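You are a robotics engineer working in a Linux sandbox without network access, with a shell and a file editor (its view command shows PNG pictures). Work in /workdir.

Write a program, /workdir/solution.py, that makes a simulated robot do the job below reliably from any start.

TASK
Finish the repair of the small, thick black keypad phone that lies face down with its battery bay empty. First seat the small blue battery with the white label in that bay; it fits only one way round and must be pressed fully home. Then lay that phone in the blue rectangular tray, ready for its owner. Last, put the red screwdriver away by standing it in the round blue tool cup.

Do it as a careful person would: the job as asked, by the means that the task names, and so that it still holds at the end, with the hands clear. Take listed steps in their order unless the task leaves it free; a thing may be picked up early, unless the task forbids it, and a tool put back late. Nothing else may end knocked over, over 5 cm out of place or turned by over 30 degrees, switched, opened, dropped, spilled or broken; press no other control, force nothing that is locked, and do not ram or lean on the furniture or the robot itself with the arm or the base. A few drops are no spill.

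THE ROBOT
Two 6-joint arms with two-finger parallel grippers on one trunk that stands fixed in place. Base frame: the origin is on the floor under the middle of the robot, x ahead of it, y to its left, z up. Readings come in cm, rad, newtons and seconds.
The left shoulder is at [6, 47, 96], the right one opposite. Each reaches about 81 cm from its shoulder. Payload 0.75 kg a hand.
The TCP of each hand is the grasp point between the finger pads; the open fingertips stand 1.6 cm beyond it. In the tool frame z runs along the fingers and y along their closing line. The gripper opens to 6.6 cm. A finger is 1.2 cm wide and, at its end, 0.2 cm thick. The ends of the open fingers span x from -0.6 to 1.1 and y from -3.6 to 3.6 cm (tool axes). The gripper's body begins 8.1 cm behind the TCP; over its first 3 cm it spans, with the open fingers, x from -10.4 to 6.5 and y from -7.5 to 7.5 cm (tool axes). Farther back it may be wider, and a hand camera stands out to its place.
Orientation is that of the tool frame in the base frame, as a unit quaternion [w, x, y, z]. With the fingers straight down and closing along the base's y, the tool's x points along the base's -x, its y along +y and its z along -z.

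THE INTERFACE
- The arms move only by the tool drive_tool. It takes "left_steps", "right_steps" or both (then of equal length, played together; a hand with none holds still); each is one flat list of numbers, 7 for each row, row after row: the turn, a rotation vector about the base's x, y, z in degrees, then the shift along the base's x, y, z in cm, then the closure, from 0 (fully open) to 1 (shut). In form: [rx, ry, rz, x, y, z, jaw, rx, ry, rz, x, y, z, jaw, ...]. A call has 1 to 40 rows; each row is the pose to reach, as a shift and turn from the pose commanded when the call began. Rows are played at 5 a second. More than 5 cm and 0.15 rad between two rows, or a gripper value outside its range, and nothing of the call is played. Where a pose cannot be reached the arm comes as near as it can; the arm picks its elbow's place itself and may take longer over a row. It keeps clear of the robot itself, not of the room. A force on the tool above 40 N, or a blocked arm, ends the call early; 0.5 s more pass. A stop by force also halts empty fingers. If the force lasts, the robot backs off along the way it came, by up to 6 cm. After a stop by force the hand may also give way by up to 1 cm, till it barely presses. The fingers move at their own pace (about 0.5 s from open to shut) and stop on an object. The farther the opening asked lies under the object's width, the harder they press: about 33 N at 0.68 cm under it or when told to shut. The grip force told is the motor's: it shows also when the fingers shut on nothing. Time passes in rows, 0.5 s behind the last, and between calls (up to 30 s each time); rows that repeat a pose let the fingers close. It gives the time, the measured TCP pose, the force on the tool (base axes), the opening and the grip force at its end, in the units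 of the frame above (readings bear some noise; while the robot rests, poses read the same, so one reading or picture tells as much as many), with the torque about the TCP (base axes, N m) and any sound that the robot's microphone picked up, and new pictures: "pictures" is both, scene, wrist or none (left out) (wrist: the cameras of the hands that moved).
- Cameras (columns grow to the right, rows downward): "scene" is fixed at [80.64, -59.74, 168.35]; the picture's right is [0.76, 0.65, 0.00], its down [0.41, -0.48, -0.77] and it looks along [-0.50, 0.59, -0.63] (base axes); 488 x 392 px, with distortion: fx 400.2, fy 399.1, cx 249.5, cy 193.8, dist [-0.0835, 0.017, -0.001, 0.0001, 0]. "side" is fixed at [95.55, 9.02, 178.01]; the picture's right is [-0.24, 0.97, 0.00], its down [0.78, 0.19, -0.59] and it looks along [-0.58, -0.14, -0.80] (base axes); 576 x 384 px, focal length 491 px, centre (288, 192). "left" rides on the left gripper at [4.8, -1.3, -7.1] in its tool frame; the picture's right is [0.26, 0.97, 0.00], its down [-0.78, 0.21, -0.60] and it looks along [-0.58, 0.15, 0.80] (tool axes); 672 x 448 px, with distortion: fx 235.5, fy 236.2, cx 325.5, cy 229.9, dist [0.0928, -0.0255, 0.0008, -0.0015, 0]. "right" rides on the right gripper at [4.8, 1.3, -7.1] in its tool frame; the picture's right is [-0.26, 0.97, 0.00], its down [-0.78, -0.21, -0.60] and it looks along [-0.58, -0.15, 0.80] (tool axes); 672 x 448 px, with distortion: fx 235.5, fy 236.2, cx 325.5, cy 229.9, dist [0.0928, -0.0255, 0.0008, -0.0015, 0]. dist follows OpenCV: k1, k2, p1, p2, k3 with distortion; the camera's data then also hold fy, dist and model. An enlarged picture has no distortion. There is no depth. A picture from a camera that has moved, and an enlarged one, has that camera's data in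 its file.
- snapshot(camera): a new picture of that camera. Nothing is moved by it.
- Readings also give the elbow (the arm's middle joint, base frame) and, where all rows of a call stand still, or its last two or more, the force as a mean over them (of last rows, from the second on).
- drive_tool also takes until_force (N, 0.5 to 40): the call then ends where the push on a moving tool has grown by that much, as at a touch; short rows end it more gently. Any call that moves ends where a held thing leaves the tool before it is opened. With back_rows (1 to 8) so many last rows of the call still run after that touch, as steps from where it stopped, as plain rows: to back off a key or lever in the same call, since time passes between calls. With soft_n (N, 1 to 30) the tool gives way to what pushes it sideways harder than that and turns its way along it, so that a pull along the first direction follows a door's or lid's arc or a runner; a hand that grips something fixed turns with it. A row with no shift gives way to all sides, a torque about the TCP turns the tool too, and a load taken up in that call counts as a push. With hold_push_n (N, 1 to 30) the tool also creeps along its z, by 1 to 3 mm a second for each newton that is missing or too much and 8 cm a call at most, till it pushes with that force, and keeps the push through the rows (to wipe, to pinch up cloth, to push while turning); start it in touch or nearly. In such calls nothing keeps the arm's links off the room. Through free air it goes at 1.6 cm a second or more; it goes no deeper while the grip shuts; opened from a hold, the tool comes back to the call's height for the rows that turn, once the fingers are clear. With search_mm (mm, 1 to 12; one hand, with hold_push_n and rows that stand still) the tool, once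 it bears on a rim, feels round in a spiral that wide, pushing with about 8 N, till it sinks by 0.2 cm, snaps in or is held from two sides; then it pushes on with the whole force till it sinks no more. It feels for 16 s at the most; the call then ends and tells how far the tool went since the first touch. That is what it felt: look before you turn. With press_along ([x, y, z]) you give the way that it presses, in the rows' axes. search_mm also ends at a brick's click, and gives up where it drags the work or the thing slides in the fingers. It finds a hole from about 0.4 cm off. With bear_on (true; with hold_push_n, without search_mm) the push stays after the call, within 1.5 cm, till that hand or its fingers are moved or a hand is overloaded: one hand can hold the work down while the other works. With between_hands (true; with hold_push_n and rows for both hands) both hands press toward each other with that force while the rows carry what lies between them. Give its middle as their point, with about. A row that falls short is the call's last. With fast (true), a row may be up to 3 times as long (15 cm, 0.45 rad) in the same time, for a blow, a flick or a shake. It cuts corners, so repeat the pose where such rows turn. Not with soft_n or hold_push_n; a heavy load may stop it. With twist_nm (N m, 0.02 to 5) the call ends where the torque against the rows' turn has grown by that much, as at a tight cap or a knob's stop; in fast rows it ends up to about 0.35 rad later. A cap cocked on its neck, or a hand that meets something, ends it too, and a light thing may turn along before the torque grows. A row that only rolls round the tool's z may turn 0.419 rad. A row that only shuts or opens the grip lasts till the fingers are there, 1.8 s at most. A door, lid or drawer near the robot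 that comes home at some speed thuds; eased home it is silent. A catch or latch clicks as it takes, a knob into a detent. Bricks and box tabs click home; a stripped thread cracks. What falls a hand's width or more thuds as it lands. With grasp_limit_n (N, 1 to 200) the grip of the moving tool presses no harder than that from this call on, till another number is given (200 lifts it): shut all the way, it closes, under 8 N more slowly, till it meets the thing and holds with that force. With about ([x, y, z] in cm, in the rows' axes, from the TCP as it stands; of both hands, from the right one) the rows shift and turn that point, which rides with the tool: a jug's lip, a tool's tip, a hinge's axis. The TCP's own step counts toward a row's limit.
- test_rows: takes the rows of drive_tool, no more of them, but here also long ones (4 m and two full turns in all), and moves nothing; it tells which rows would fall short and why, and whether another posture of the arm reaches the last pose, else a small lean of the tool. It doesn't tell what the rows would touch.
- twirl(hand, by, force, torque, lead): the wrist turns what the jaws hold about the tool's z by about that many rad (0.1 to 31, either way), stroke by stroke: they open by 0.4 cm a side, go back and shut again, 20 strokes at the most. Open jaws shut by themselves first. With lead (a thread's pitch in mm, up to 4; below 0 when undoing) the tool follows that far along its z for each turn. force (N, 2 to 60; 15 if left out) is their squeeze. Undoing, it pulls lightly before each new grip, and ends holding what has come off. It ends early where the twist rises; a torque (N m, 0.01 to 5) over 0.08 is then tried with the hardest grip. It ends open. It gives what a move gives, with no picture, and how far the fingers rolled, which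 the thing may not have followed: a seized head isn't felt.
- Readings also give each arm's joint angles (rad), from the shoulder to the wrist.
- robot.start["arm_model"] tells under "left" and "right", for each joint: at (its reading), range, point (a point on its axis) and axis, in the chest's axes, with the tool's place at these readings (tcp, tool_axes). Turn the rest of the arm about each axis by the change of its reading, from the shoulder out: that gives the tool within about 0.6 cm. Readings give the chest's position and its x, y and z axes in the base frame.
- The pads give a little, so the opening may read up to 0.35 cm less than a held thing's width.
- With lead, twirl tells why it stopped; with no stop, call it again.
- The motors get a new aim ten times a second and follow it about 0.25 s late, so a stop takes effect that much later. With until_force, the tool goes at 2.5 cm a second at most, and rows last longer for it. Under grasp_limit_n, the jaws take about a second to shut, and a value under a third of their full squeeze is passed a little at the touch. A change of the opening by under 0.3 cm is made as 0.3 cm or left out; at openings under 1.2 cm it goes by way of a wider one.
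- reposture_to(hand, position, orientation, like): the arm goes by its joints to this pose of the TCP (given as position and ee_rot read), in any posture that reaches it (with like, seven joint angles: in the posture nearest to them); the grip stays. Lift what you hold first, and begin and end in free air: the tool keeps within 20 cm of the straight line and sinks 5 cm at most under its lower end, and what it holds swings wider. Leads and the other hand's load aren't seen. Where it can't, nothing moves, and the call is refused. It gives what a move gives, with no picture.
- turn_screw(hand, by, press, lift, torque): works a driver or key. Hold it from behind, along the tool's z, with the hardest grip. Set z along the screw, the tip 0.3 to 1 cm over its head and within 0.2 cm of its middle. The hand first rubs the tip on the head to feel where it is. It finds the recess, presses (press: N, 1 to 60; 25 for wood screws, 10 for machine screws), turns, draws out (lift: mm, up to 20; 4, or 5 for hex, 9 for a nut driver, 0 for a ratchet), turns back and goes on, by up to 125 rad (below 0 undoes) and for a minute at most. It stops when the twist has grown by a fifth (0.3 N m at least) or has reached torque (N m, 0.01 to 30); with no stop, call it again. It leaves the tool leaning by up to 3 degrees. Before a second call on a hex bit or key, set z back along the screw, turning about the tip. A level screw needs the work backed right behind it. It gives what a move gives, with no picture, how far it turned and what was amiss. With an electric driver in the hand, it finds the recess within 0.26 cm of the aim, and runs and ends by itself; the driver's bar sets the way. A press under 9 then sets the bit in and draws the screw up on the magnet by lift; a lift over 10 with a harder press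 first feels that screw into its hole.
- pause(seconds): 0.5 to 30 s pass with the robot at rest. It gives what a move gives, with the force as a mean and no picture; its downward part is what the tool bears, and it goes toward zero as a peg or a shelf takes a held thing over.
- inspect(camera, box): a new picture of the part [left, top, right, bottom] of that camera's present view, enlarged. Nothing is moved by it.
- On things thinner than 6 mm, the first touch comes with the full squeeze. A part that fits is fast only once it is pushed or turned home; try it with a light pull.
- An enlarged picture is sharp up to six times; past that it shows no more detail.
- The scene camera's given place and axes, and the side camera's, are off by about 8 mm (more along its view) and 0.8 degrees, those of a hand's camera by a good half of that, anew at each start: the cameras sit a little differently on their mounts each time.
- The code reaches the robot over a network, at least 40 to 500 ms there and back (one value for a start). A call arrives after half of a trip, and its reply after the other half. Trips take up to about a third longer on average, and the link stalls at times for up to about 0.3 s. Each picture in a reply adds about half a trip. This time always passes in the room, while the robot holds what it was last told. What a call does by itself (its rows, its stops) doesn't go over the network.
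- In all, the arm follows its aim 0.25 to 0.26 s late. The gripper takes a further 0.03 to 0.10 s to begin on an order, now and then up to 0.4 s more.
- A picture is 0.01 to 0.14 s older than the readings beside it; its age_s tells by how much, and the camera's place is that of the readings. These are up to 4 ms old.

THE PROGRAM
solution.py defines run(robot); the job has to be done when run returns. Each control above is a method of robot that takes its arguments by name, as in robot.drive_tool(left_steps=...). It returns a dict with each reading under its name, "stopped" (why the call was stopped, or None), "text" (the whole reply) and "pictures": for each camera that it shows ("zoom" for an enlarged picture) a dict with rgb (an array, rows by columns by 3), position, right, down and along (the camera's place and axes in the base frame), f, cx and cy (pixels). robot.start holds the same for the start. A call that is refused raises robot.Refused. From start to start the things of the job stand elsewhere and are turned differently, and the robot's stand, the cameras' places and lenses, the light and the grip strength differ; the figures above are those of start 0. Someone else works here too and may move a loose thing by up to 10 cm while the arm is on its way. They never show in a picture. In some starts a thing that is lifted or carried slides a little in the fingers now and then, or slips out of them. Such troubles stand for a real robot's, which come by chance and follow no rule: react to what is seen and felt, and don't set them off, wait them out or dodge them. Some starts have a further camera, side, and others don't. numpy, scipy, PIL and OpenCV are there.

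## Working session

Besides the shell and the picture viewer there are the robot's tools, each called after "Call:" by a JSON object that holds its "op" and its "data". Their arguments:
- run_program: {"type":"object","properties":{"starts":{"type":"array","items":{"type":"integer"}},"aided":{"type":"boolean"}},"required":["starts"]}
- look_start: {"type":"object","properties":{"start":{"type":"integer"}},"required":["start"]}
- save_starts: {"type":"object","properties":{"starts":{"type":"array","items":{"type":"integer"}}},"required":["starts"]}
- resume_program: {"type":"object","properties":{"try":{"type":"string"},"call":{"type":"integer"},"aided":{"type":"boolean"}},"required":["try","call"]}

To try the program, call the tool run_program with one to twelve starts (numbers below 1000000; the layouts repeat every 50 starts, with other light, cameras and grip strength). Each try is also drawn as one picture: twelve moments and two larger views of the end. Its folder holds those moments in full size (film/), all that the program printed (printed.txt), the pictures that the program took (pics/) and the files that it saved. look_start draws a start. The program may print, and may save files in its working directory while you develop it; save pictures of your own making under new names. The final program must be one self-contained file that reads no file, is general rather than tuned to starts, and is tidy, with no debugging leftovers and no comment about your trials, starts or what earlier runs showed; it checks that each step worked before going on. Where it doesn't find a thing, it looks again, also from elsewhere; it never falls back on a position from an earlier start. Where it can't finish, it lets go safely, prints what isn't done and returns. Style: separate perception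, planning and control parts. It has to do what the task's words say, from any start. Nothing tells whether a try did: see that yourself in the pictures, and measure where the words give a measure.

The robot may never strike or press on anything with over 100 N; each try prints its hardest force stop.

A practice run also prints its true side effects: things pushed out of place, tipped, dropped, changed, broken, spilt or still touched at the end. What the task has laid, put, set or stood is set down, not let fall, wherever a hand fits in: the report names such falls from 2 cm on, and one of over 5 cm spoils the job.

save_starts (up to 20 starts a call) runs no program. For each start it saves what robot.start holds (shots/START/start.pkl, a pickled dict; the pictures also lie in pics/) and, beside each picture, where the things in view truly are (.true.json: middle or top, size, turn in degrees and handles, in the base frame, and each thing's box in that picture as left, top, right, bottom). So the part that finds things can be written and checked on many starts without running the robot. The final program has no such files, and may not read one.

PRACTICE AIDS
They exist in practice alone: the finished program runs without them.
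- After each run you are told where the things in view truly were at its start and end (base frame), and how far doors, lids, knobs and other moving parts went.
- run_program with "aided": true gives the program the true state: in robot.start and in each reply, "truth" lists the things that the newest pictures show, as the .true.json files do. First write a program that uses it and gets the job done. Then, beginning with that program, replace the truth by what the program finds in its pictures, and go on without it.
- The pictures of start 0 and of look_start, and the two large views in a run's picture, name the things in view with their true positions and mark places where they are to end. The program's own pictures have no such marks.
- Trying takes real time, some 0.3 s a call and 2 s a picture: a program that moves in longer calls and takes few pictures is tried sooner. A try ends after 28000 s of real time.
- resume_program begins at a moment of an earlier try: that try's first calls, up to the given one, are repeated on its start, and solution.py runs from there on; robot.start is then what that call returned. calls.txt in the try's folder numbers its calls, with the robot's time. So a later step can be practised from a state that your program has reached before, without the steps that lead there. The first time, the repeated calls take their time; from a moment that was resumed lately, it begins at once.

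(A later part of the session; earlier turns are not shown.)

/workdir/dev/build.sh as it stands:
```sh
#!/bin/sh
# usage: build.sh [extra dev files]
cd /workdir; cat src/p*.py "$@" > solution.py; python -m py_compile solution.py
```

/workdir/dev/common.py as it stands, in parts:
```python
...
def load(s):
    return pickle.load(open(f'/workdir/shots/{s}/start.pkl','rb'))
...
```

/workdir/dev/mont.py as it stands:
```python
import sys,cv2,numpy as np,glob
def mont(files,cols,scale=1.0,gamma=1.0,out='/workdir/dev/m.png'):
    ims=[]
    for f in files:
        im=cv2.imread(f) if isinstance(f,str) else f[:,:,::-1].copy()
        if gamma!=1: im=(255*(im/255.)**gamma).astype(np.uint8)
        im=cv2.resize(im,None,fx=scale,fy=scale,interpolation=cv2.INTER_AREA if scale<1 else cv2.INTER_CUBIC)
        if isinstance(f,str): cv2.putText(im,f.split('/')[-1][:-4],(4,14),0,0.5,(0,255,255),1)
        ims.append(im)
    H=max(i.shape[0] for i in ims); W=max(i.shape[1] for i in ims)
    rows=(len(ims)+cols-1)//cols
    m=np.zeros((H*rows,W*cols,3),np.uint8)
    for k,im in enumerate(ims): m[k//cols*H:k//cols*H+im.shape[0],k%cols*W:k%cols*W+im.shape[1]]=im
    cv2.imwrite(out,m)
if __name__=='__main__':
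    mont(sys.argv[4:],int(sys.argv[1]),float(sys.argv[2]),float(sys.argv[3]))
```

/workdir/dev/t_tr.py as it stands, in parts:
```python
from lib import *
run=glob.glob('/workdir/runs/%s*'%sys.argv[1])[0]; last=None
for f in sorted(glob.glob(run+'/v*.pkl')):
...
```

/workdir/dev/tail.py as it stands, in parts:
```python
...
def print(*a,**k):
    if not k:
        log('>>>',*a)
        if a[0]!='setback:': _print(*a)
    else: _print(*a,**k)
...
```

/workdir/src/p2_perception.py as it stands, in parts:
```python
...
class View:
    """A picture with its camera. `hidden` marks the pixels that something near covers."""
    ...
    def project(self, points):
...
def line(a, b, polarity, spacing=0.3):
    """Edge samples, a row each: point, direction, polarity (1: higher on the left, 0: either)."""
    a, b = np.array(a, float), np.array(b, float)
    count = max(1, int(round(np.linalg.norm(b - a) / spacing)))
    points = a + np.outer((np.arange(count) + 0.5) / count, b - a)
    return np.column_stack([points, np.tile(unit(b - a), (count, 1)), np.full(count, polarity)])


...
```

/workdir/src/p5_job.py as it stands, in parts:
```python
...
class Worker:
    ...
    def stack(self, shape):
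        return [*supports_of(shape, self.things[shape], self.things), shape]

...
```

View /workdir/runs/036_start1009/film.png

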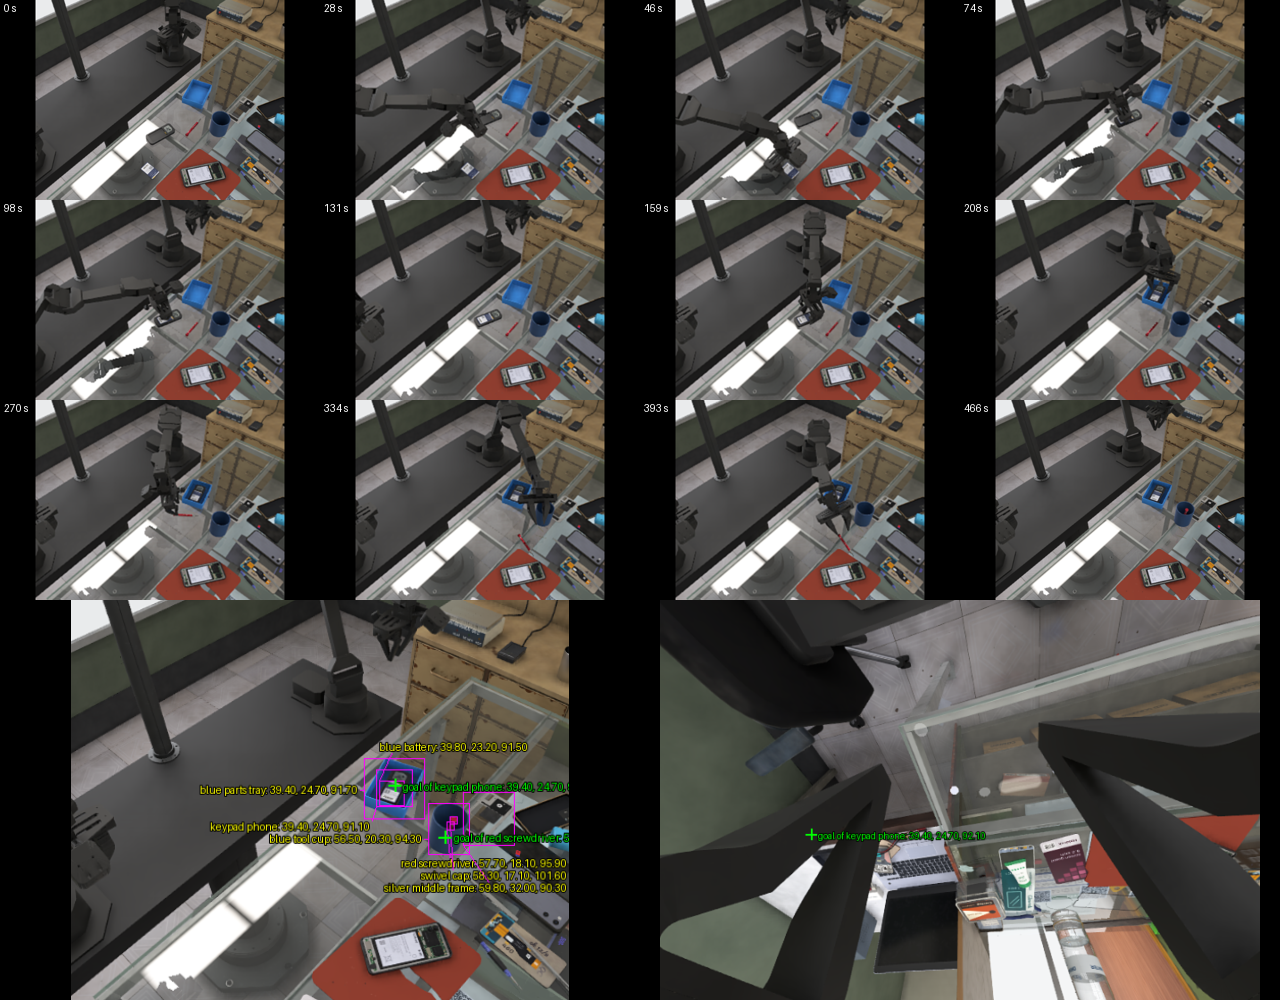

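View /workdir/runs/036_start1010/film.png

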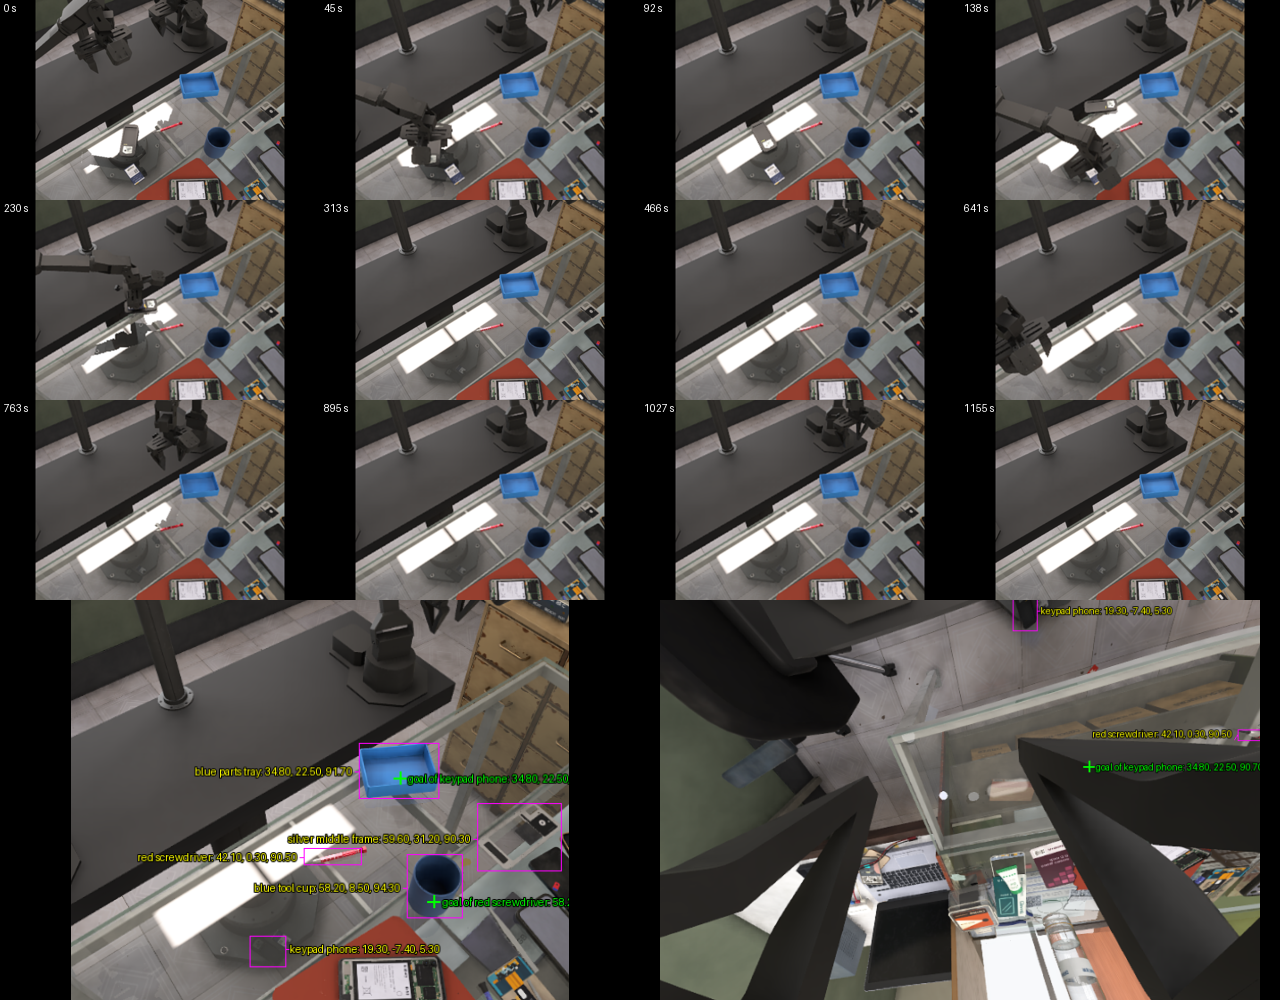

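```bash
cd /workdir && dev/build.sh dev/tail.py; wc -l runs/036_start1009/calls.txt; sed -n '140,200p' runs/036_start1009/calls.txt | cut -c1-170; ls runs/036_start1009/pics | tail -5
```

```text
246 runs/036_start1009/calls.txt
140 239.4 s drive_tool
141 240.9 s drive_tool
142 242.3 s drive_tool
143 244.3 s drive_tool
144 245.8 s drive_tool
145 246.1 s inspect
146 253.0 s drive_tool
147 253.3 s inspect
148 257.0 s drive_tool
149 258.6 s drive_tool
150 260.2 s drive_tool
151 261.6 s drive_tool
152 263.9 s drive_tool
153 265.7 s drive_tool
154 269.5 s drive_tool
155 269.8 s inspect
156 270.7 s inspect
157 271.2 s inspect
158 271.6 s inspect
159 272.0 s inspect
160 274.1 s drive_tool
161 275.9 s drive_tool
162 276.2 s inspect
163 277.8 s drive_tool
164 279.4 s drive_tool
165 281.2 s drive_tool
166 282.6 s drive_tool
167 284.5 s drive_tool
168 284.8 s inspect
169 295.0 s drive_tool
170 300.2 s drive_tool
171 300.5 s inspect
172 300.9 s inspect
173 306.0 s drive_tool
174 306.3 s inspect
175 306.7 s inspect
176 316.8 s drive_tool
177 317.8 s drive_tool
178 318.1 s inspect
179 318.5 s inspect
180 318.9 s inspect
181 323.8 s drive_tool
182 327.1 s drive_tool
183 328.9 s drive_tool
184 330.3 s drive_tool
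185 332.5 s drive_tool
186 334.2 s drive_tool
187 336.0 s drive_tool
188 337.8 s drive_tool
189 344.1 s drive_tool
190 351.1 s drive_tool
191 351.3 s inspect
192 351.8 s inspect
193 352.2 s inspect
194 353.7 s drive_tool
195 354.0 s inspect
196 354.4 s inspect
197 354.9 s inspect
198 355.3 s snapshot
199 356.1 s inspect
200 356.7 s inspect
283_zoom.png
284_zoom.json
284_zoom.png
286_zoom.json
286_zoom.png
```

Call:
{"op": "run_program", "data": {"starts": [1009,1010]}}

```text
start 1009: the program ran to its end; ended at 371 s after 200 calls; force stops 0; side effects: none; picture: runs/037_start1009/film.png
truly, at the start (base frame, cm): keypad phone middle [41.2, -3.2, 90.7], turned -15.0 degrees; blue parts tray middle [39.4, 24.7, 91.7], turned -164.0 degrees; red screwdriver middle [49.3, 9.8, 90.5], turned 3.0 degrees; blue tool cup middle [58.0, 14.6, 94.3], turned 45.0 degrees; swivel cap middle [49.6, 4.0, 90.6], turned to -0.0 degrees (shut 0.0, open 360.0); silver middle frame middle [59.6, 31.2, 90.3], turned -2.0 degrees; blue battery middle [49.0, -18.0, 90.3], turned -90.0 degrees
truly, at the end (base frame, cm): keypad phone middle [39.3, 24.9, 91.1], turned 16.0 degrees; blue parts tray middle [39.4, 24.7, 91.7], turned -164.0 degrees; red screwdriver middle [57.8, 14.5, 94.9], turned 73.0 degrees; blue tool cup middle [58.1, 14.6, 94.3], turned 44.0 degrees; blue battery middle [39.7, 23.4, 91.5], turned 15.0 degrees; swivel cap middle [56.4, 17.8, 99.4], turned to 2.7 degrees (shut 0.0, open 360.0); silver middle frame middle [59.6, 31.2, 90.3], turned -2.0 degrees
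truly, parts that move: swivel cap turns from 0 (shut) to 360 (open) degrees: -0 at the start, -1.5 to 2.7 on the way, 2.7 at the end; swivel cap turns from 0 (shut) to 360 (open) degrees: -0 at the start, -0 to -0 on the way, -0 at the end; swivel cap turns from 0 (shut) to 360 (open) degrees: 0 at the start, 0 to 0 on the way, 0 at the end; tweezers leg turns from 0 (shut) to 3 (open) degrees: 3 at the start, 3 to 3 on the way, 3 at the end; power button slides from 0 (shut) to 1 (open) mm: -0 at the start, -0 to -0 on the way, -0 at the end; swivel cap turns from 0 (shut) to 360 (open) degrees: -4.3 at the start, -4.3 to -4.3 on the way, -4.3 at the end; swivel cap turns from 0 (shut) to 360 (open) degrees: -4.4 at the start, -4.4 to -4.4 on the way, -4.4 at the end; swivel cap turns from 0 (shut) to 360 (open) degrees: -4.4 at the start, -4.4 to -4.4 on the way, -4.4 at the end
Done: the battery is home, the phone lies in the tray and the screwdriver stands in the cup.

start 1010: the program ran to its end; ended at 282 s after 176 calls; force stops 0; side effects: none; picture: runs/037_start1010/film.png
truly, at the start (base frame, cm): keypad phone middle [38.2, -12.7, 90.7], turned -131.0 degrees; blue parts tray middle [34.8, 22.5, 91.7], turned -30.0 degrees; red screwdriver middle [42.0, 0.3, 90.5], turned 164.0 degrees; blue tool cup middle [58.2, 8.5, 94.3], turned -96.0 degrees; swivel cap middle [43.6, 5.8, 90.6], turned to -0.0 degrees (shut 0.0, open 360.0); blue battery middle [49.0, -18.0, 90.3], turned -90.0 degrees
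truly, at the end (base frame, cm): keypad phone middle [34.8, 22.4, 91.1], turned -30.0 degrees; blue parts tray middle [34.8, 22.5, 91.7], turned -30.0 degrees; red screwdriver middle [56.1, 8.1, 95.7], turned 108.0 degrees; blue tool cup middle [58.2, 8.5, 94.3], turned -96.0 degrees; blue battery middle [34.0, 21.1, 91.5], turned -30.0 degrees; silver middle frame middle [59.6, 31.2, 90.3], turned -2.0 degrees
truly, parts that move: swivel cap turns from 0 (shut) to 360 (open) degrees: -0 at the start, -0 to 10.8 on the way, 10.8 at the end; swivel cap turns from 0 (shut) to 360 (open) degrees: -0 at the start, -0 to -0 on the way, -0 at the end; swivel cap turns from 0 (shut) to 360 (open) degrees: 0 at the start, 0 to 0 on the way, 0 at the end; power button slides from 0 (shut) to 1 (open) mm: -0 at the start, -0 to -0 on the way, -0 at the end; left board screw turns from 0 (shut) to 1080 (open) degrees: 0 at the start, 0 to 0 on the way, 0 at the end; swivel cap turns from 0 (shut) to 360 (open) degrees: -0 at the start, -0 to -0 on the way, -0 at the end; tweezers leg turns from 0 (shut) to 3 (open) degrees: 3 at the start, 3 to 3 on the way, 3 at the end; swivel cap turns from 0 (shut) to 360 (open) degrees: 6.8 at the start, 6.8 to 6.8 on the way, 6.8 at the end
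Done: the battery is home, the phone lies in the tray and the screwdriver stands in the cup.
```

```bash
cd /workdir && ls runs/036_start1009/film runs/036_start1010/film; ls runs/036_start1009/pics | grep png | tr '\n' ' '; head -c 700 runs/036_start1009/pics/$(ls runs/036_start1009/pics | grep json | tail -1); echo; head -5 runs/036_start1009/calls.txt; cat dev/lib.py
```

```text
runs/036_start1009/film:
00_0s.png
01_28s.png
02_46s.png
03_74s.png
04_98s.png
05_131s.png
06_159s.png
07_208s.png
08_270s.png
09_334s.png
10_393s.png
11_466s.png

runs/036_start1010/film:
00_0s.png
01_45s.png
02_92s.png
03_138s.png
04_230s.png
05_313s.png
06_466s.png
07_641s.png
08_763s.png
09_895s.png
10_1027s.png
11_1155s.png
000_left.png 000_right.png 000_scene.png 000_side.png 003_zoom.png 005_zoom.png 006_side.png 007_zoom.png 009_zoom.png 010_zoom.png 011_zoom.png 012_zoom.png 013_zoom.png 018_zoom.png 019_zoom.png 020_zoom.png 024_zoom.png 025_zoom.png 026_zoom.png 027_zoom.png 028_zoom.png 032_zoom.png 039_zoom.png 043_zoom.png 046_zoom.png 047_zoom.png 049_zoom.png 054_zoom.png 055_zoom.png 061_zoom.png 062_zoom.png 069_zoom.png 070_zoom.png 076_zoom.png 077_zoom.png 084_zoom.png 085_zoom.png 098_zoom.png 099_zoom.png 106_zoom.png 107_zoom.png 108_zoom.png 109_zoom.png 110_zoom.png 113_zoom.png 124_zoom.png 127_zoom.png 130_zoom.png 131_zoom.png 132_zoom.png 134_zoom.png 135_zoom.png 136_zoom.png 147_zoom.png 148_zoom.png 154_zoom.png 155_zoom.png 156_zoom.png 157_zoom.png 158_zoom.png 161_zoom.png 173_zoom.png 176_zoom.png 185_zoom.png 186_zoom.png 187_zoom.png 188_zoom.png 189_zoom.png 192_zoom.png 199_zoom.png 203_zoom.png 204_zoom.png 206_zoom.png 207_zoom.png 211_zoom.png 212_zoom.png 213_zoom.png 225_zoom.png 226_zoom.png 227_zoom.png 230_zoom.png 231_zoom.png 232_zoom.png 233_left.png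 234_zoom.png 235_zoom.png 240_zoom.png 241_zoom.png 242_zoom.png 243_zoom.png 246_zoom.png 247_zoom.png 248_zoom.png 249_zoom.png 250_zoom.png 254_zoom.png 262_zoom.png 267_zoom.png 268_zoom.png 270_zoom.png 271_zoom.png 274_zoom.png 275_zoom.png 276_zoom.png 283_zoom.png 284_zoom.png 286_zoom.png {"position": [119.61, -4.56, 204.04], "right": [-0.0518, 0.9987, 0.0], "down": [0.7804, 0.0405, -0.624], "along": [-0.6232, -0.0323, -0.7814], "f": 3376.1, "cx": -505.6, "cy": -364.8, "age_s": 0.09}
1 6.9 s drive_tool
2 7.2 s inspect
3 10.8 s drive_tool
4 11.1 s inspect
5 11.7 s snapshot
import glob
for f in sorted(glob.glob('/workdir/src/p*.py')): exec(compile(open(f).read(),f,'exec'))
import pickle, json, os, sys, time
from mont import mont
np.set_printoptions(suppress=True,precision=2,linewidth=170)
def overlay(view,items,g=0.7):
    im=(255*(view.rgb/255.)**g).astype(np.uint8).copy()
    im[view.hidden>0]=im[view.hidden>0]//2+np.uint8([0,50,0])
    for (shape,pose),c in zip(items,[(255,0,0),(255,255,0),(0,255,0),(0,255,255),(255,0,255)]*9):
        e=shape.edges(apply(inverse(pose),view.eye))
        for u in view.project(apply(pose,e[:,:3])):
            if abs(u).max()<3000: cv2.circle(im,(int(u[0]*16),int(u[1]*16)),12,c,-1,cv2.LINE_AA,4)
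    return im
NAMES={'battery':'blue battery','phone':'keypad phone','tray':'blue parts tray','cup':'blue tool cup','screwdriver':'red screwdriver'}
def true_pose(t,shape):
    t=t.get(NAMES[shape.name])
    return None if t is None else flat_pose(*t['centre'][:2],np.radians(t['yaw']))@shift(z=shape.rest_height)
SH={s.name:s for s in (BATTERY,PHONE,LOADED_PHONE,TRAY,CUP,SCREWDRIVER)}
def loadv(f):
    rgb,d,items=pickle.load(open(f,'rb')); v=View.__new__(View); v.__dict__.update(d); v.rgb=np.float32(rgb); v._images={}
    return v,[(SH[n],p) for n,p in items]
def P6(p): return np.r_[p[:3,3],np.degrees(rotation_vector(p))]
SH={type(s).__name__:s for s in (BATTERY,PHONE,PHONE_BACK,LOADED_PHONE,TRAY,CUP,SCREWDRIVER)}
def loadv(f):
    rgb,d,items,tr=pickle.load(open(f,'rb')); v=View.__new__(View); v.__dict__.update(d); v.rgb=np.float32(cv2.imdecode(rgb,-1)); v.hidden=cv2.imdecode(v.hidden,-1); v._images={}; v.truth=tr
    return v,[(SH[n],p) for n,p in items]
def detail(v,sh,pose,width=None,g=0.7):
    im=(255*(v.rgb/255.)**g).astype(np.uint8).copy(); im[v.hidden>0]=im[v.hidden>0]//2+np.uint8([0,50,0])
    m=measure_edges(sh,v,pose,width or sh.search_widths[-1])
    if m is None: return im
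    pts,nor,tg,found,rad=m[:5]; px=v.project(apply(pose,pts)); miss=np.sum((px-tg)*nor,1)/rad
    for u,f,mm in zip(px,found,miss):
        c=(0,255,0) if f and abs(mm)<0.45 else (255,160,0) if f else (255,0,0)
        cv2.circle(im,(int(u[0]*16),int(u[1]*16)),24,c,-1,cv2.LINE_AA,4)
    return im
```

```bash
cd /workdir/dev && cat > pm.py <<'E'
# pm.py RUN cols scale lo hi : montage of a run's own pictures
from lib import *
run=glob.glob('/workdir/runs/%s*'%sys.argv[1])[0]; ims=[]
for f in sorted(glob.glob(run+'/pics/*.png')):
    n=int(os.path.basename(f)[:3])
    if int(sys.argv[4])<=n<=int(sys.argv[5]):
        im=cv2.imread(f)[...,::-1]; im=(255*(im/255.)**0.75).astype(np.uint8).copy(); j=json.load(open(f[:-3]+'json'))
        s=672/max(im.shape[1],im.shape[0]*1.5); im=cv2.resize(im,None,fx=s,fy=s)
        cv2.putText(im,os.path.basename(f)[:-4],(5,30),0,1.1,(255,255,0),2); ims.append(im); print(n,j['position'],j['along'])
mont(ims,int(sys.argv[2]),float(sys.argv[3]))
E
python pm.py 036_start1009 4 0.6 192 235
```

```text
192 [41.67, 13.55, 101.19] [-0.1958, -0.3402, -0.9197]
199 [41.52, 13.47, 101.17] [-0.1972, -0.3389, -0.9199]
203 [40.41, 22.26, 101.41] [0.691, -0.709, 0.1408]
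204 [40.41, 22.26, 101.41] [0.691, -0.709, 0.1408]
206 [38.02, 20.33, 101.86] [0.8006, -0.564, 0.2023]
207 [38.01, 20.33, 101.85] [0.8006, -0.5641, 0.202]
211 [119.61, -4.56, 204.04] [-0.6232, -0.0323, -0.7814]
212 [119.61, -4.56, 204.04] [-0.6232, -0.0323, -0.7814]
213 [52.91, 17.14, 108.22] [0.8001, -0.5604, 0.2139]
225 [119.61, -4.56, 204.04] [-0.6232, -0.0323, -0.7814]
226 [119.61, -4.56, 204.04] [-0.6232, -0.0323, -0.7814]
227 [119.61, -4.56, 204.04] [-0.6232, -0.0323, -0.7814]
230 [119.61, -4.56, 204.04] [-0.6232, -0.0323, -0.7814]
231 [119.61, -4.56, 204.04] [-0.6232, -0.0323, -0.7814]
232 [119.61, -4.56, 204.04] [-0.6232, -0.0323, -0.7814]
233 [20.81, 39.19, 121.8] [0.5149, 0.198, -0.8341]
234 [119.61, -4.56, 204.04] [-0.6232, -0.0323, -0.7814]
235 [119.61, -4.56, 204.04] [-0.6232, -0.0323, -0.7814]
```

View /workdir/dev/m.png

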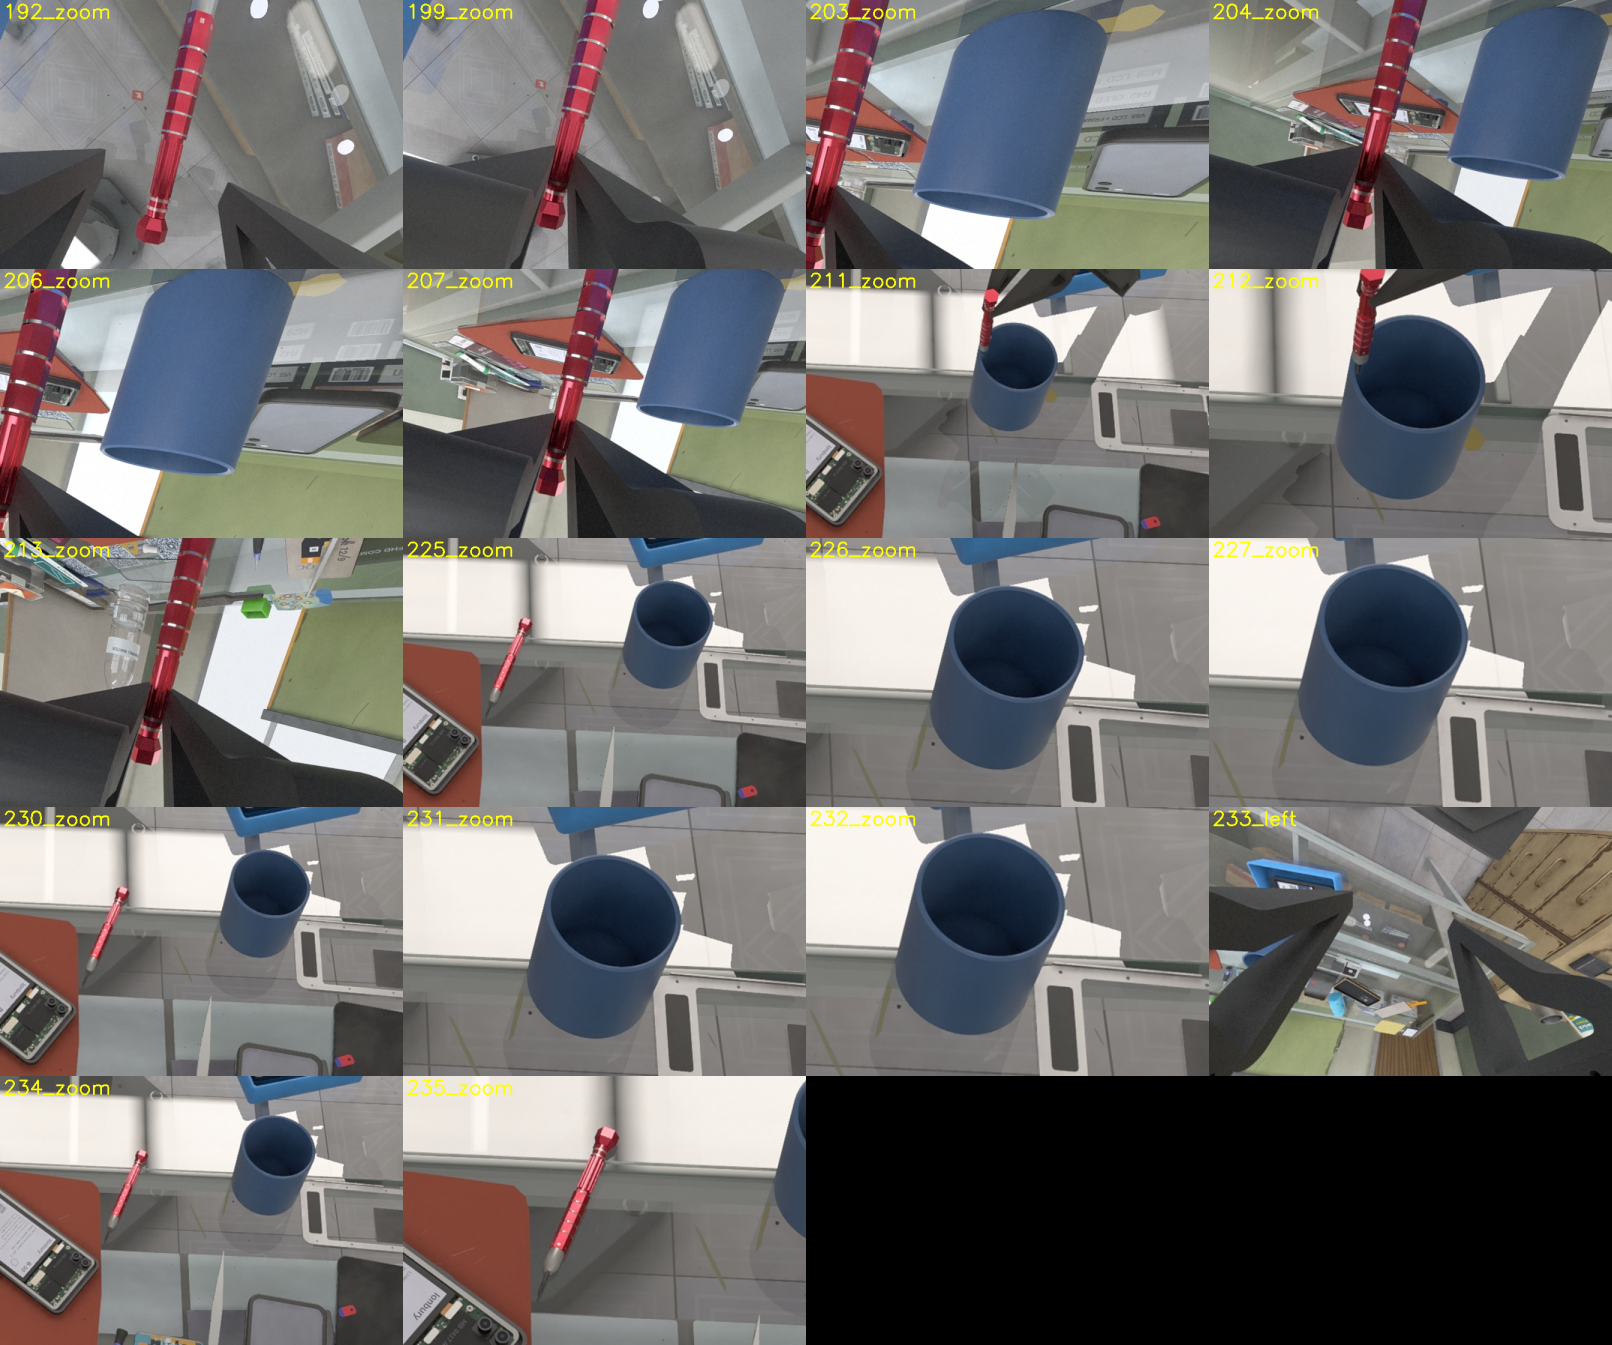

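```bash
cd /workdir/dev && awk '$2>135 && $2<330' ../runs/036_start1010/calls.txt | awk '{printf "%s:%s:%s ",$1,$2,substr($4,1,4)}'; echo; ls ../runs/036_start1010/pics | grep png | head -120 | tr '\n' ' '
```

```text
91:135.6:driv 92:135.8:insp 93:136.0:insp 94:136.3:insp 95:136.6:insp 96:136.9:insp 97:138.5:driv 98:140.2:driv 99:140.4:insp 100:141.5:driv 101:143.2:driv 102:144.7:driv 103:146.2:driv 104:147.7:driv 105:147.8:insp 106:149.4:driv 107:150.7:driv 108:152.6:driv 109:152.7:insp 110:158.9:driv 111:160.4:driv 112:160.6:snap 113:161.0:insp 114:162.2:driv 115:164.7:driv 116:164.9:insp 117:165.2:insp 118:166.4:driv 119:170.2:driv 120:170.3:insp 121:170.6:insp 122:172.6:driv 123:174.9:driv 124:176.3:driv 125:178.2:driv 126:184.1:driv 127:187.4:driv 128:188.8:driv 129:189.0:snap 130:189.4:insp 131:190.7:driv 132:194.4:driv 133:194.6:insp 134:194.9:insp 135:195.4:insp 136:195.7:insp 137:196.0:insp 138:196.3:insp 139:197.8:driv 140:199.7:driv 141:199.9:insp 142:200.2:insp 143:201.4:driv 144:202.8:driv 145:204.5:driv 146:206.1:driv 147:207.5:driv 148:209.0:driv 149:209.2:insp 150:210.6:driv 151:212.4:driv 152:212.6:insp 153:217.0:driv 154:217.1:insp 155:218.3:insp 156:223.1:driv 157:223.3:insp 158:225.3:driv 159:226.8:driv 160:228.2:driv 161:229.7:driv 162:229.9:insp 163:230.2:insp 164:231.8:driv 165:233.3:driv 166:233.4:insp 167:233.7:insp 168:235.0:driv 169:236.9:driv 170:238.3:driv 171:239.3:driv 172:241.3:driv 173:241.6:insp 174:242.4:insp 175:242.9:insp 176:244.5:insp 177:246.0:snap 178:246.7:insp 179:248.1:insp 180:249.2:insp 181:250.6:insp 182:251.5:insp 183:253.9:driv 184:254.1:insp 185:255.3:insp 186:256.3:insp 187:257.9:snap 188:258.6:insp 189:259.6:insp 190:260.9:insp 191:261.7:insp 192:263.1:insp 193:265.6:driv 194:265.8:insp 195:267.3:insp 196:268.3:insp 197:269.5:insp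 198:270.8:insp 199:271.9:snap 200:272.5:insp 201:274.0:insp 202:275.1:insp 203:276.6:insp 204:277.6:insp 205:287.2:driv 206:288.1:driv 207:288.2:insp 208:290.2:insp 209:291.9:insp 210:293.4:insp 211:295.5:insp 212:296.7:insp 213:298.3:insp 214:299.2:insp 215:300.7:snap 216:301.7:insp 217:302.7:insp 218:304.5:insp 219:305.5:insp 220:307.4:insp 221:308.5:insp 222:310.0:insp 223:311.4:insp 224:312.7:insp 225:313.4:snap 226:314.6:insp 227:316.5:insp 228:318.6:insp 229:319.7:insp 230:322.5:insp 231:323.4:insp 232:324.5:insp 233:326.2:insp 234:327.4:insp 235:329.1:insp 
000_left.png 000_right.png 000_scene.png 000_side.png 003_zoom.png 007_zoom.png 008_side.png 009_zoom.png 010_zoom.png 011_zoom.png 012_zoom.png 014_zoom.png 018_zoom.png 019_zoom.png 020_zoom.png 024_zoom.png 025_zoom.png 026_zoom.png 027_zoom.png 028_zoom.png 029_zoom.png 030_zoom.png 034_zoom.png 035_zoom.png 041_zoom.png 045_zoom.png 049_right.png 050_zoom.png 053_zoom.png 054_zoom.png 056_zoom.png 057_zoom.png 058_zoom.png 059_zoom.png 062_zoom.png 070_zoom.png 077_zoom.png 078_zoom.png 079_zoom.png 083_zoom.png 084_zoom.png 085_zoom.png 086_zoom.png 087_zoom.png 088_zoom.png 091_zoom.png 096_zoom.png 100_zoom.png 103_zoom.png 111_zoom.png 112_zoom.png 113_zoom.png 114_zoom.png 115_zoom.png 119_zoom.png 126_zoom.png 130_zoom.png 134_right.png 135_zoom.png 138_zoom.png 139_zoom.png 143_zoom.png 144_zoom.png 153_right.png 154_zoom.png 158_zoom.png 159_zoom.png 160_zoom.png 161_zoom.png 162_zoom.png 163_zoom.png 166_zoom.png 167_zoom.png 175_zoom.png 178_zoom.png 181_zoom.png 182_zoom.png 184_zoom.png 190_zoom.png 191_zoom.png 194_zoom.png 195_zoom.png 201_zoom.png 202_zoom.png 204_zoom.png 205_zoom.png 206_right.png 207_zoom.png 208_zoom.png 209_zoom.png 210_zoom.png 211_zoom.png 213_zoom.png 214_zoom.png 216_zoom.png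 217_right.png 218_zoom.png 219_zoom.png 220_zoom.png 221_zoom.png 222_zoom.png 224_zoom.png 225_zoom.png 226_zoom.png 227_zoom.png 229_zoom.png 230_right.png 231_zoom.png 232_zoom.png 233_zoom.png 234_zoom.png 235_zoom.png 239_zoom.png 240_zoom.png 241_zoom.png 242_zoom.png 243_zoom.png 244_zoom.png 245_zoom.png 246_zoom.png 
```

```bash
cd /workdir/dev && python pm.py 036_start1010 5 0.5 175 211
```

```text
175 [39.47, -13.43, 97.94] [0.5122, 0.467, -0.7208]
178 [39.42, -13.34, 99.46] [0.5034, 0.458, -0.7328]
181 [32.73, -4.83, 101.35] [0.4668, 0.5207, -0.7148]
182 [32.73, -4.84, 101.36] [0.4686, 0.5204, -0.7139]
184 [25.77, -7.62, 100.22] [0.46, 0.5027, -0.7319]
190 [24.36, -6.6, 99.69] [0.4538, 0.5118, -0.7295]
191 [24.37, -6.59, 99.69] [0.4538, 0.5118, -0.7295]
194 [24.36, -6.45, 99.31] [0.4551, 0.5112, -0.729]
195 [24.36, -6.45, 99.32] [0.4552, 0.5112, -0.729]
201 [24.84, -5.83, 101.88] [0.4335, 0.4481, -0.7819]
202 [70.05, 45.63, 166.93] [-0.4578, -0.501, -0.7344]
204 [70.05, 45.63, 166.93] [-0.4578, -0.501, -0.7344]
205 [75.81, -28.17, 166.87] [-0.4809, 0.3742, -0.7929]
206 [24.83, -5.8, 101.96] [0.4339, 0.4497, -0.7807]
207 [24.84, -5.8, 101.97] [0.434, 0.4498, -0.7805]
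208 [24.84, -5.79, 101.98] [0.4341, 0.45, -0.7803]
209 [24.84, -5.78, 101.99] [0.4342, 0.4502, -0.7802]
210 [24.84, -5.78, 102.0] [0.4343, 0.4503, -0.7801]
211 [24.84, -5.78, 102.01] [0.4344, 0.4504, -0.78]
```

View /workdir/dev/m.png

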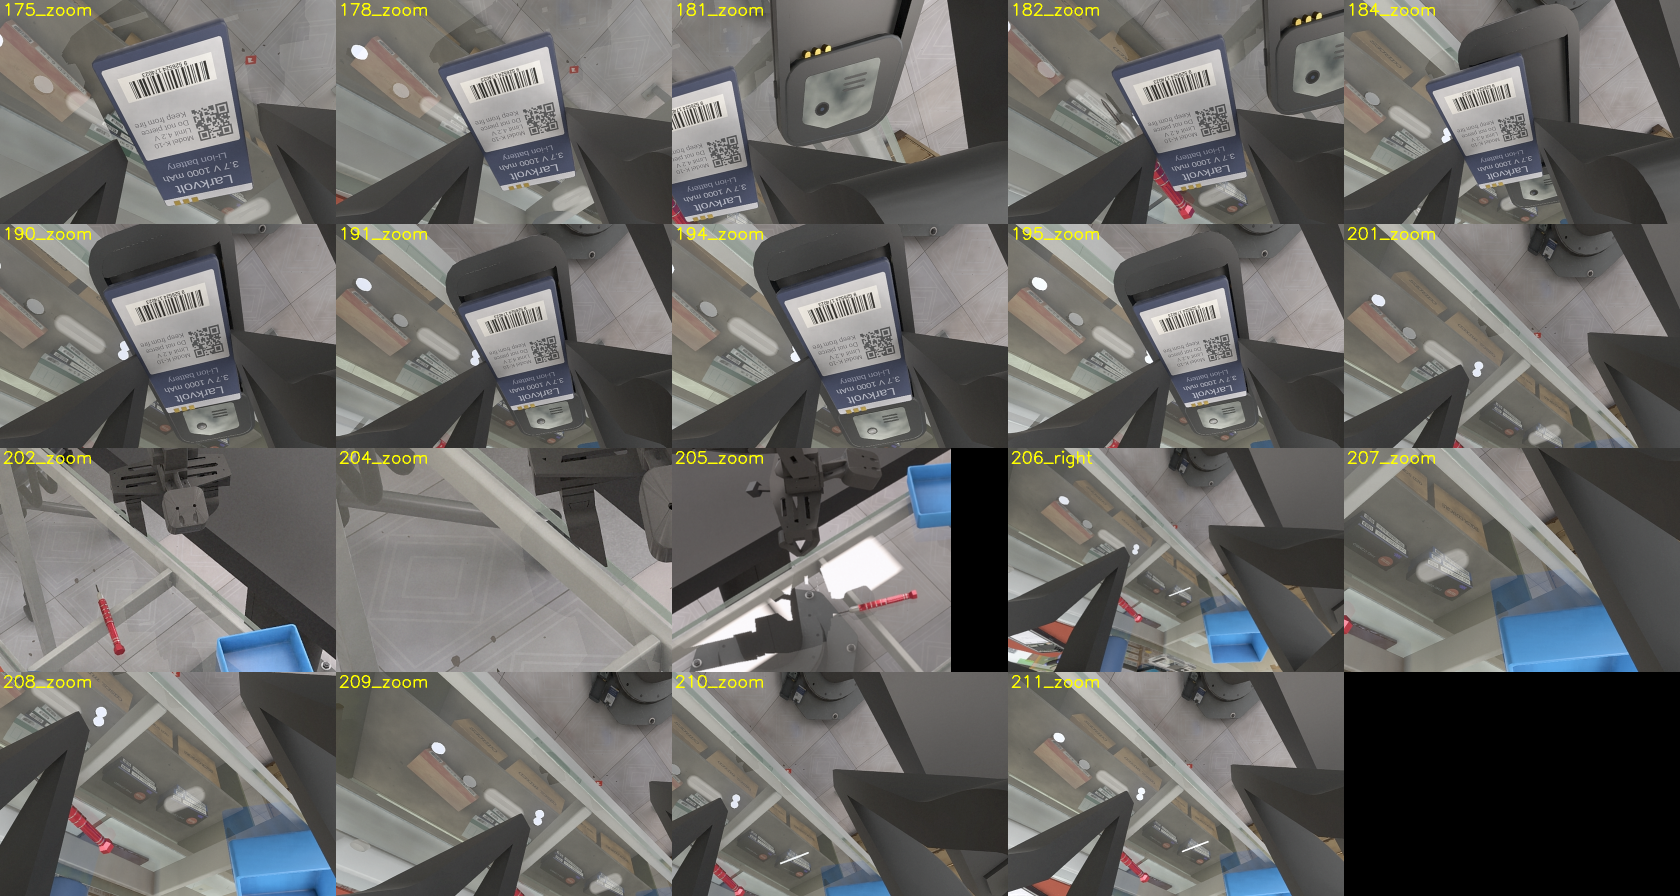

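```bash
cd /workdir/dev && python pm.py 036_start1010 6 0.42 77 163
```

```text
77 [70.05, 45.63, 166.93] [-0.4578, -0.501, -0.7344]
78 [70.05, 45.63, 166.93] [-0.4578, -0.501, -0.7344]
79 [70.05, 45.63, 166.93] [-0.4578, -0.501, -0.7344]
83 [30.92, -11.68, 102.79] [0.5859, -0.2065, -0.7836]
84 [70.05, 45.63, 166.93] [-0.4578, -0.501, -0.7344]
85 [70.05, 45.63, 166.93] [-0.4578, -0.501, -0.7344]
86 [70.05, 45.63, 166.93] [-0.4578, -0.501, -0.7344]
87 [70.05, 45.63, 166.93] [-0.4578, -0.501, -0.7344]
88 [70.05, 45.63, 166.93] [-0.4578, -0.501, -0.7344]
91 [30.91, -11.42, 100.31] [0.5878, -0.2084, -0.7817]
96 [30.96, -11.53, 98.56] [0.5894, -0.2039, -0.7817]
100 [30.95, -11.51, 100.2] [0.5835, -0.2106, -0.7843]
103 [25.84, -4.7, 101.31] [0.4063, 0.4437, -0.7988]
111 [44.29, -16.58, 101.93] [0.6142, -0.1419, -0.7762]
112 [70.05, 45.63, 166.93] [-0.4578, -0.501, -0.7344]
113 [70.05, 45.63, 166.93] [-0.4578, -0.501, -0.7344]
114 [70.05, 45.63, 166.93] [-0.4578, -0.501, -0.7344]
115 [70.05, 45.63, 166.93] [-0.4578, -0.501, -0.7344]
119 [44.51, -16.82, 99.46] [0.609, -0.1361, -0.7814]
126 [44.43, -16.66, 98.44] [0.613, -0.1326, -0.7789]
130 [44.42, -16.79, 100.17] [0.6038, -0.1373, -0.7852]
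134 [36.16, -7.25, 102.21] [0.4754, 0.3991, -0.784]
135 [36.16, -7.25, 102.22] [0.4755, 0.3992, -0.7839]
138 [37.5, -10.0, 100.75] [0.4949, 0.4719, -0.7296]
139 [37.5, -10.0, 100.75] [0.4949, 0.4719, -0.7296]
143 [45.71, -10.22, 102.19] [-0.4822, 0.4755, -0.7359]
144 [45.71, -10.22, 102.19] [-0.4822, 0.4755, -0.7359]
153 [47.65, -13.85, 103.0] [-0.4563, 0.4752, -0.7524]
154 [47.65, -13.85, 103.0] [-0.4562, 0.4752, -0.7524]
158 [39.74, -13.06, 101.42] [0.5077, 0.4285, -0.7475]
159 [39.74, -13.06, 101.43] [0.5077, 0.4285, -0.7474]
160 [70.05, 45.63, 166.93] [-0.4578, -0.501, -0.7344]
161 [70.05, 45.63, 166.93] [-0.4578, -0.501, -0.7344]
162 [70.05, 45.63, 166.93] [-0.4578, -0.501, -0.7344]
163 [70.05, 45.63, 166.93] [-0.4578, -0.501, -0.7344]
```

View /workdir/dev/m.png

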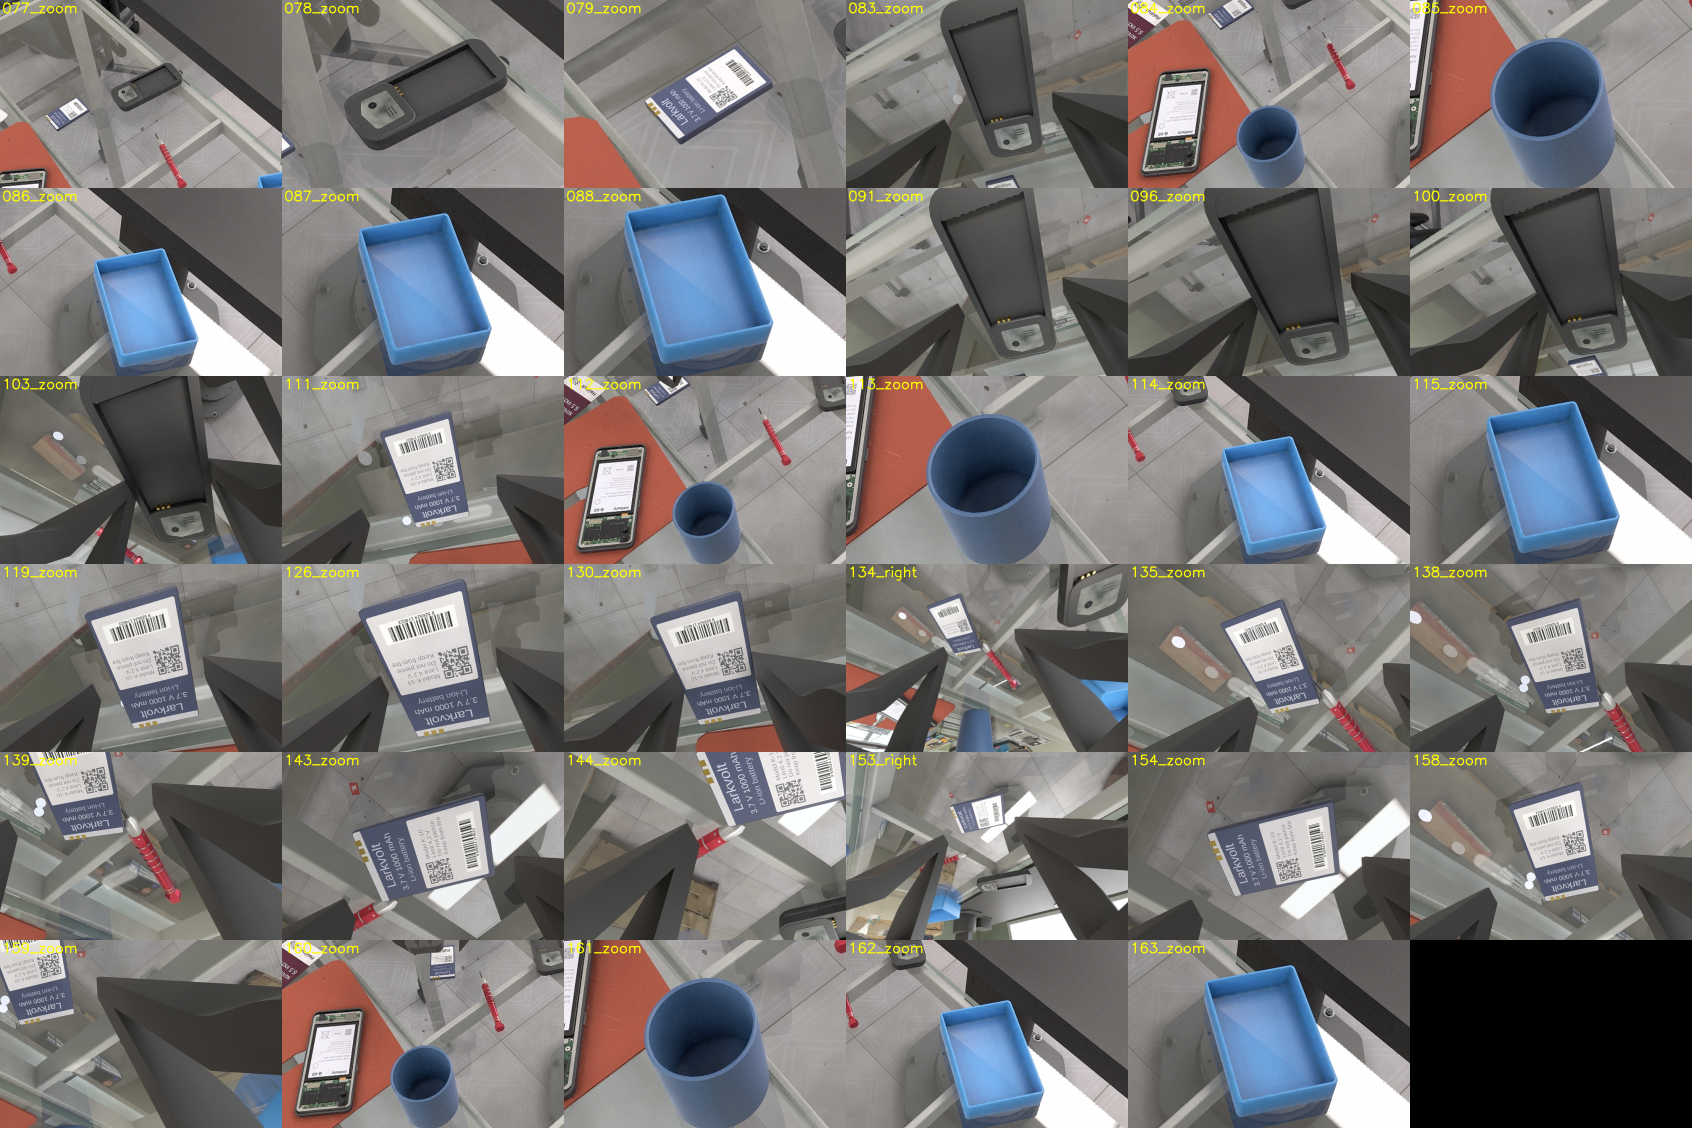

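```bash
cd /workdir/dev && cat > edge.py <<'E'
from lib import *
def pic(f):
    j=json.load(open(f[:-3]+'json')); j['rgb']=cv2.imread(f)[...,::-1]; return View(j)
ims=[]
for f in sys.argv[1:]:
    v=pic(f); xs=np.arange(15,60,0.06); ys=np.arange(-35,40,0.06)
    P=np.stack(np.broadcast_arrays(xs[:,None],ys,90.0),-1); px=np.float32(v.project(P))
    im=cv2.remap(v.rgb,px[...,0],px[...,1],cv2.INTER_LINEAR); im=(255*(im/255)**0.8).astype(np.uint8).copy()
    for x in range(20,40,2):
        r=int((x-15)/0.06); cv2.line(im,(0,r),(60,r),(255,255,0),1); cv2.line(im,(600,r),(620,r),(255,255,0),1); cv2.putText(im,str(x),(62,r+5),0,0.6,(255,255,0),1)
    ims.append(im[:520])
cv2.imwrite('m.png',np.vstack(ims)[...,::-1])
E
python edge.py ../runs/036_start1010/pics/000_side.png ../runs/036_start1010/pics/000_scene.png ../runs/036_start1000/pics/000_scene.png
```

```text
(no output)
```

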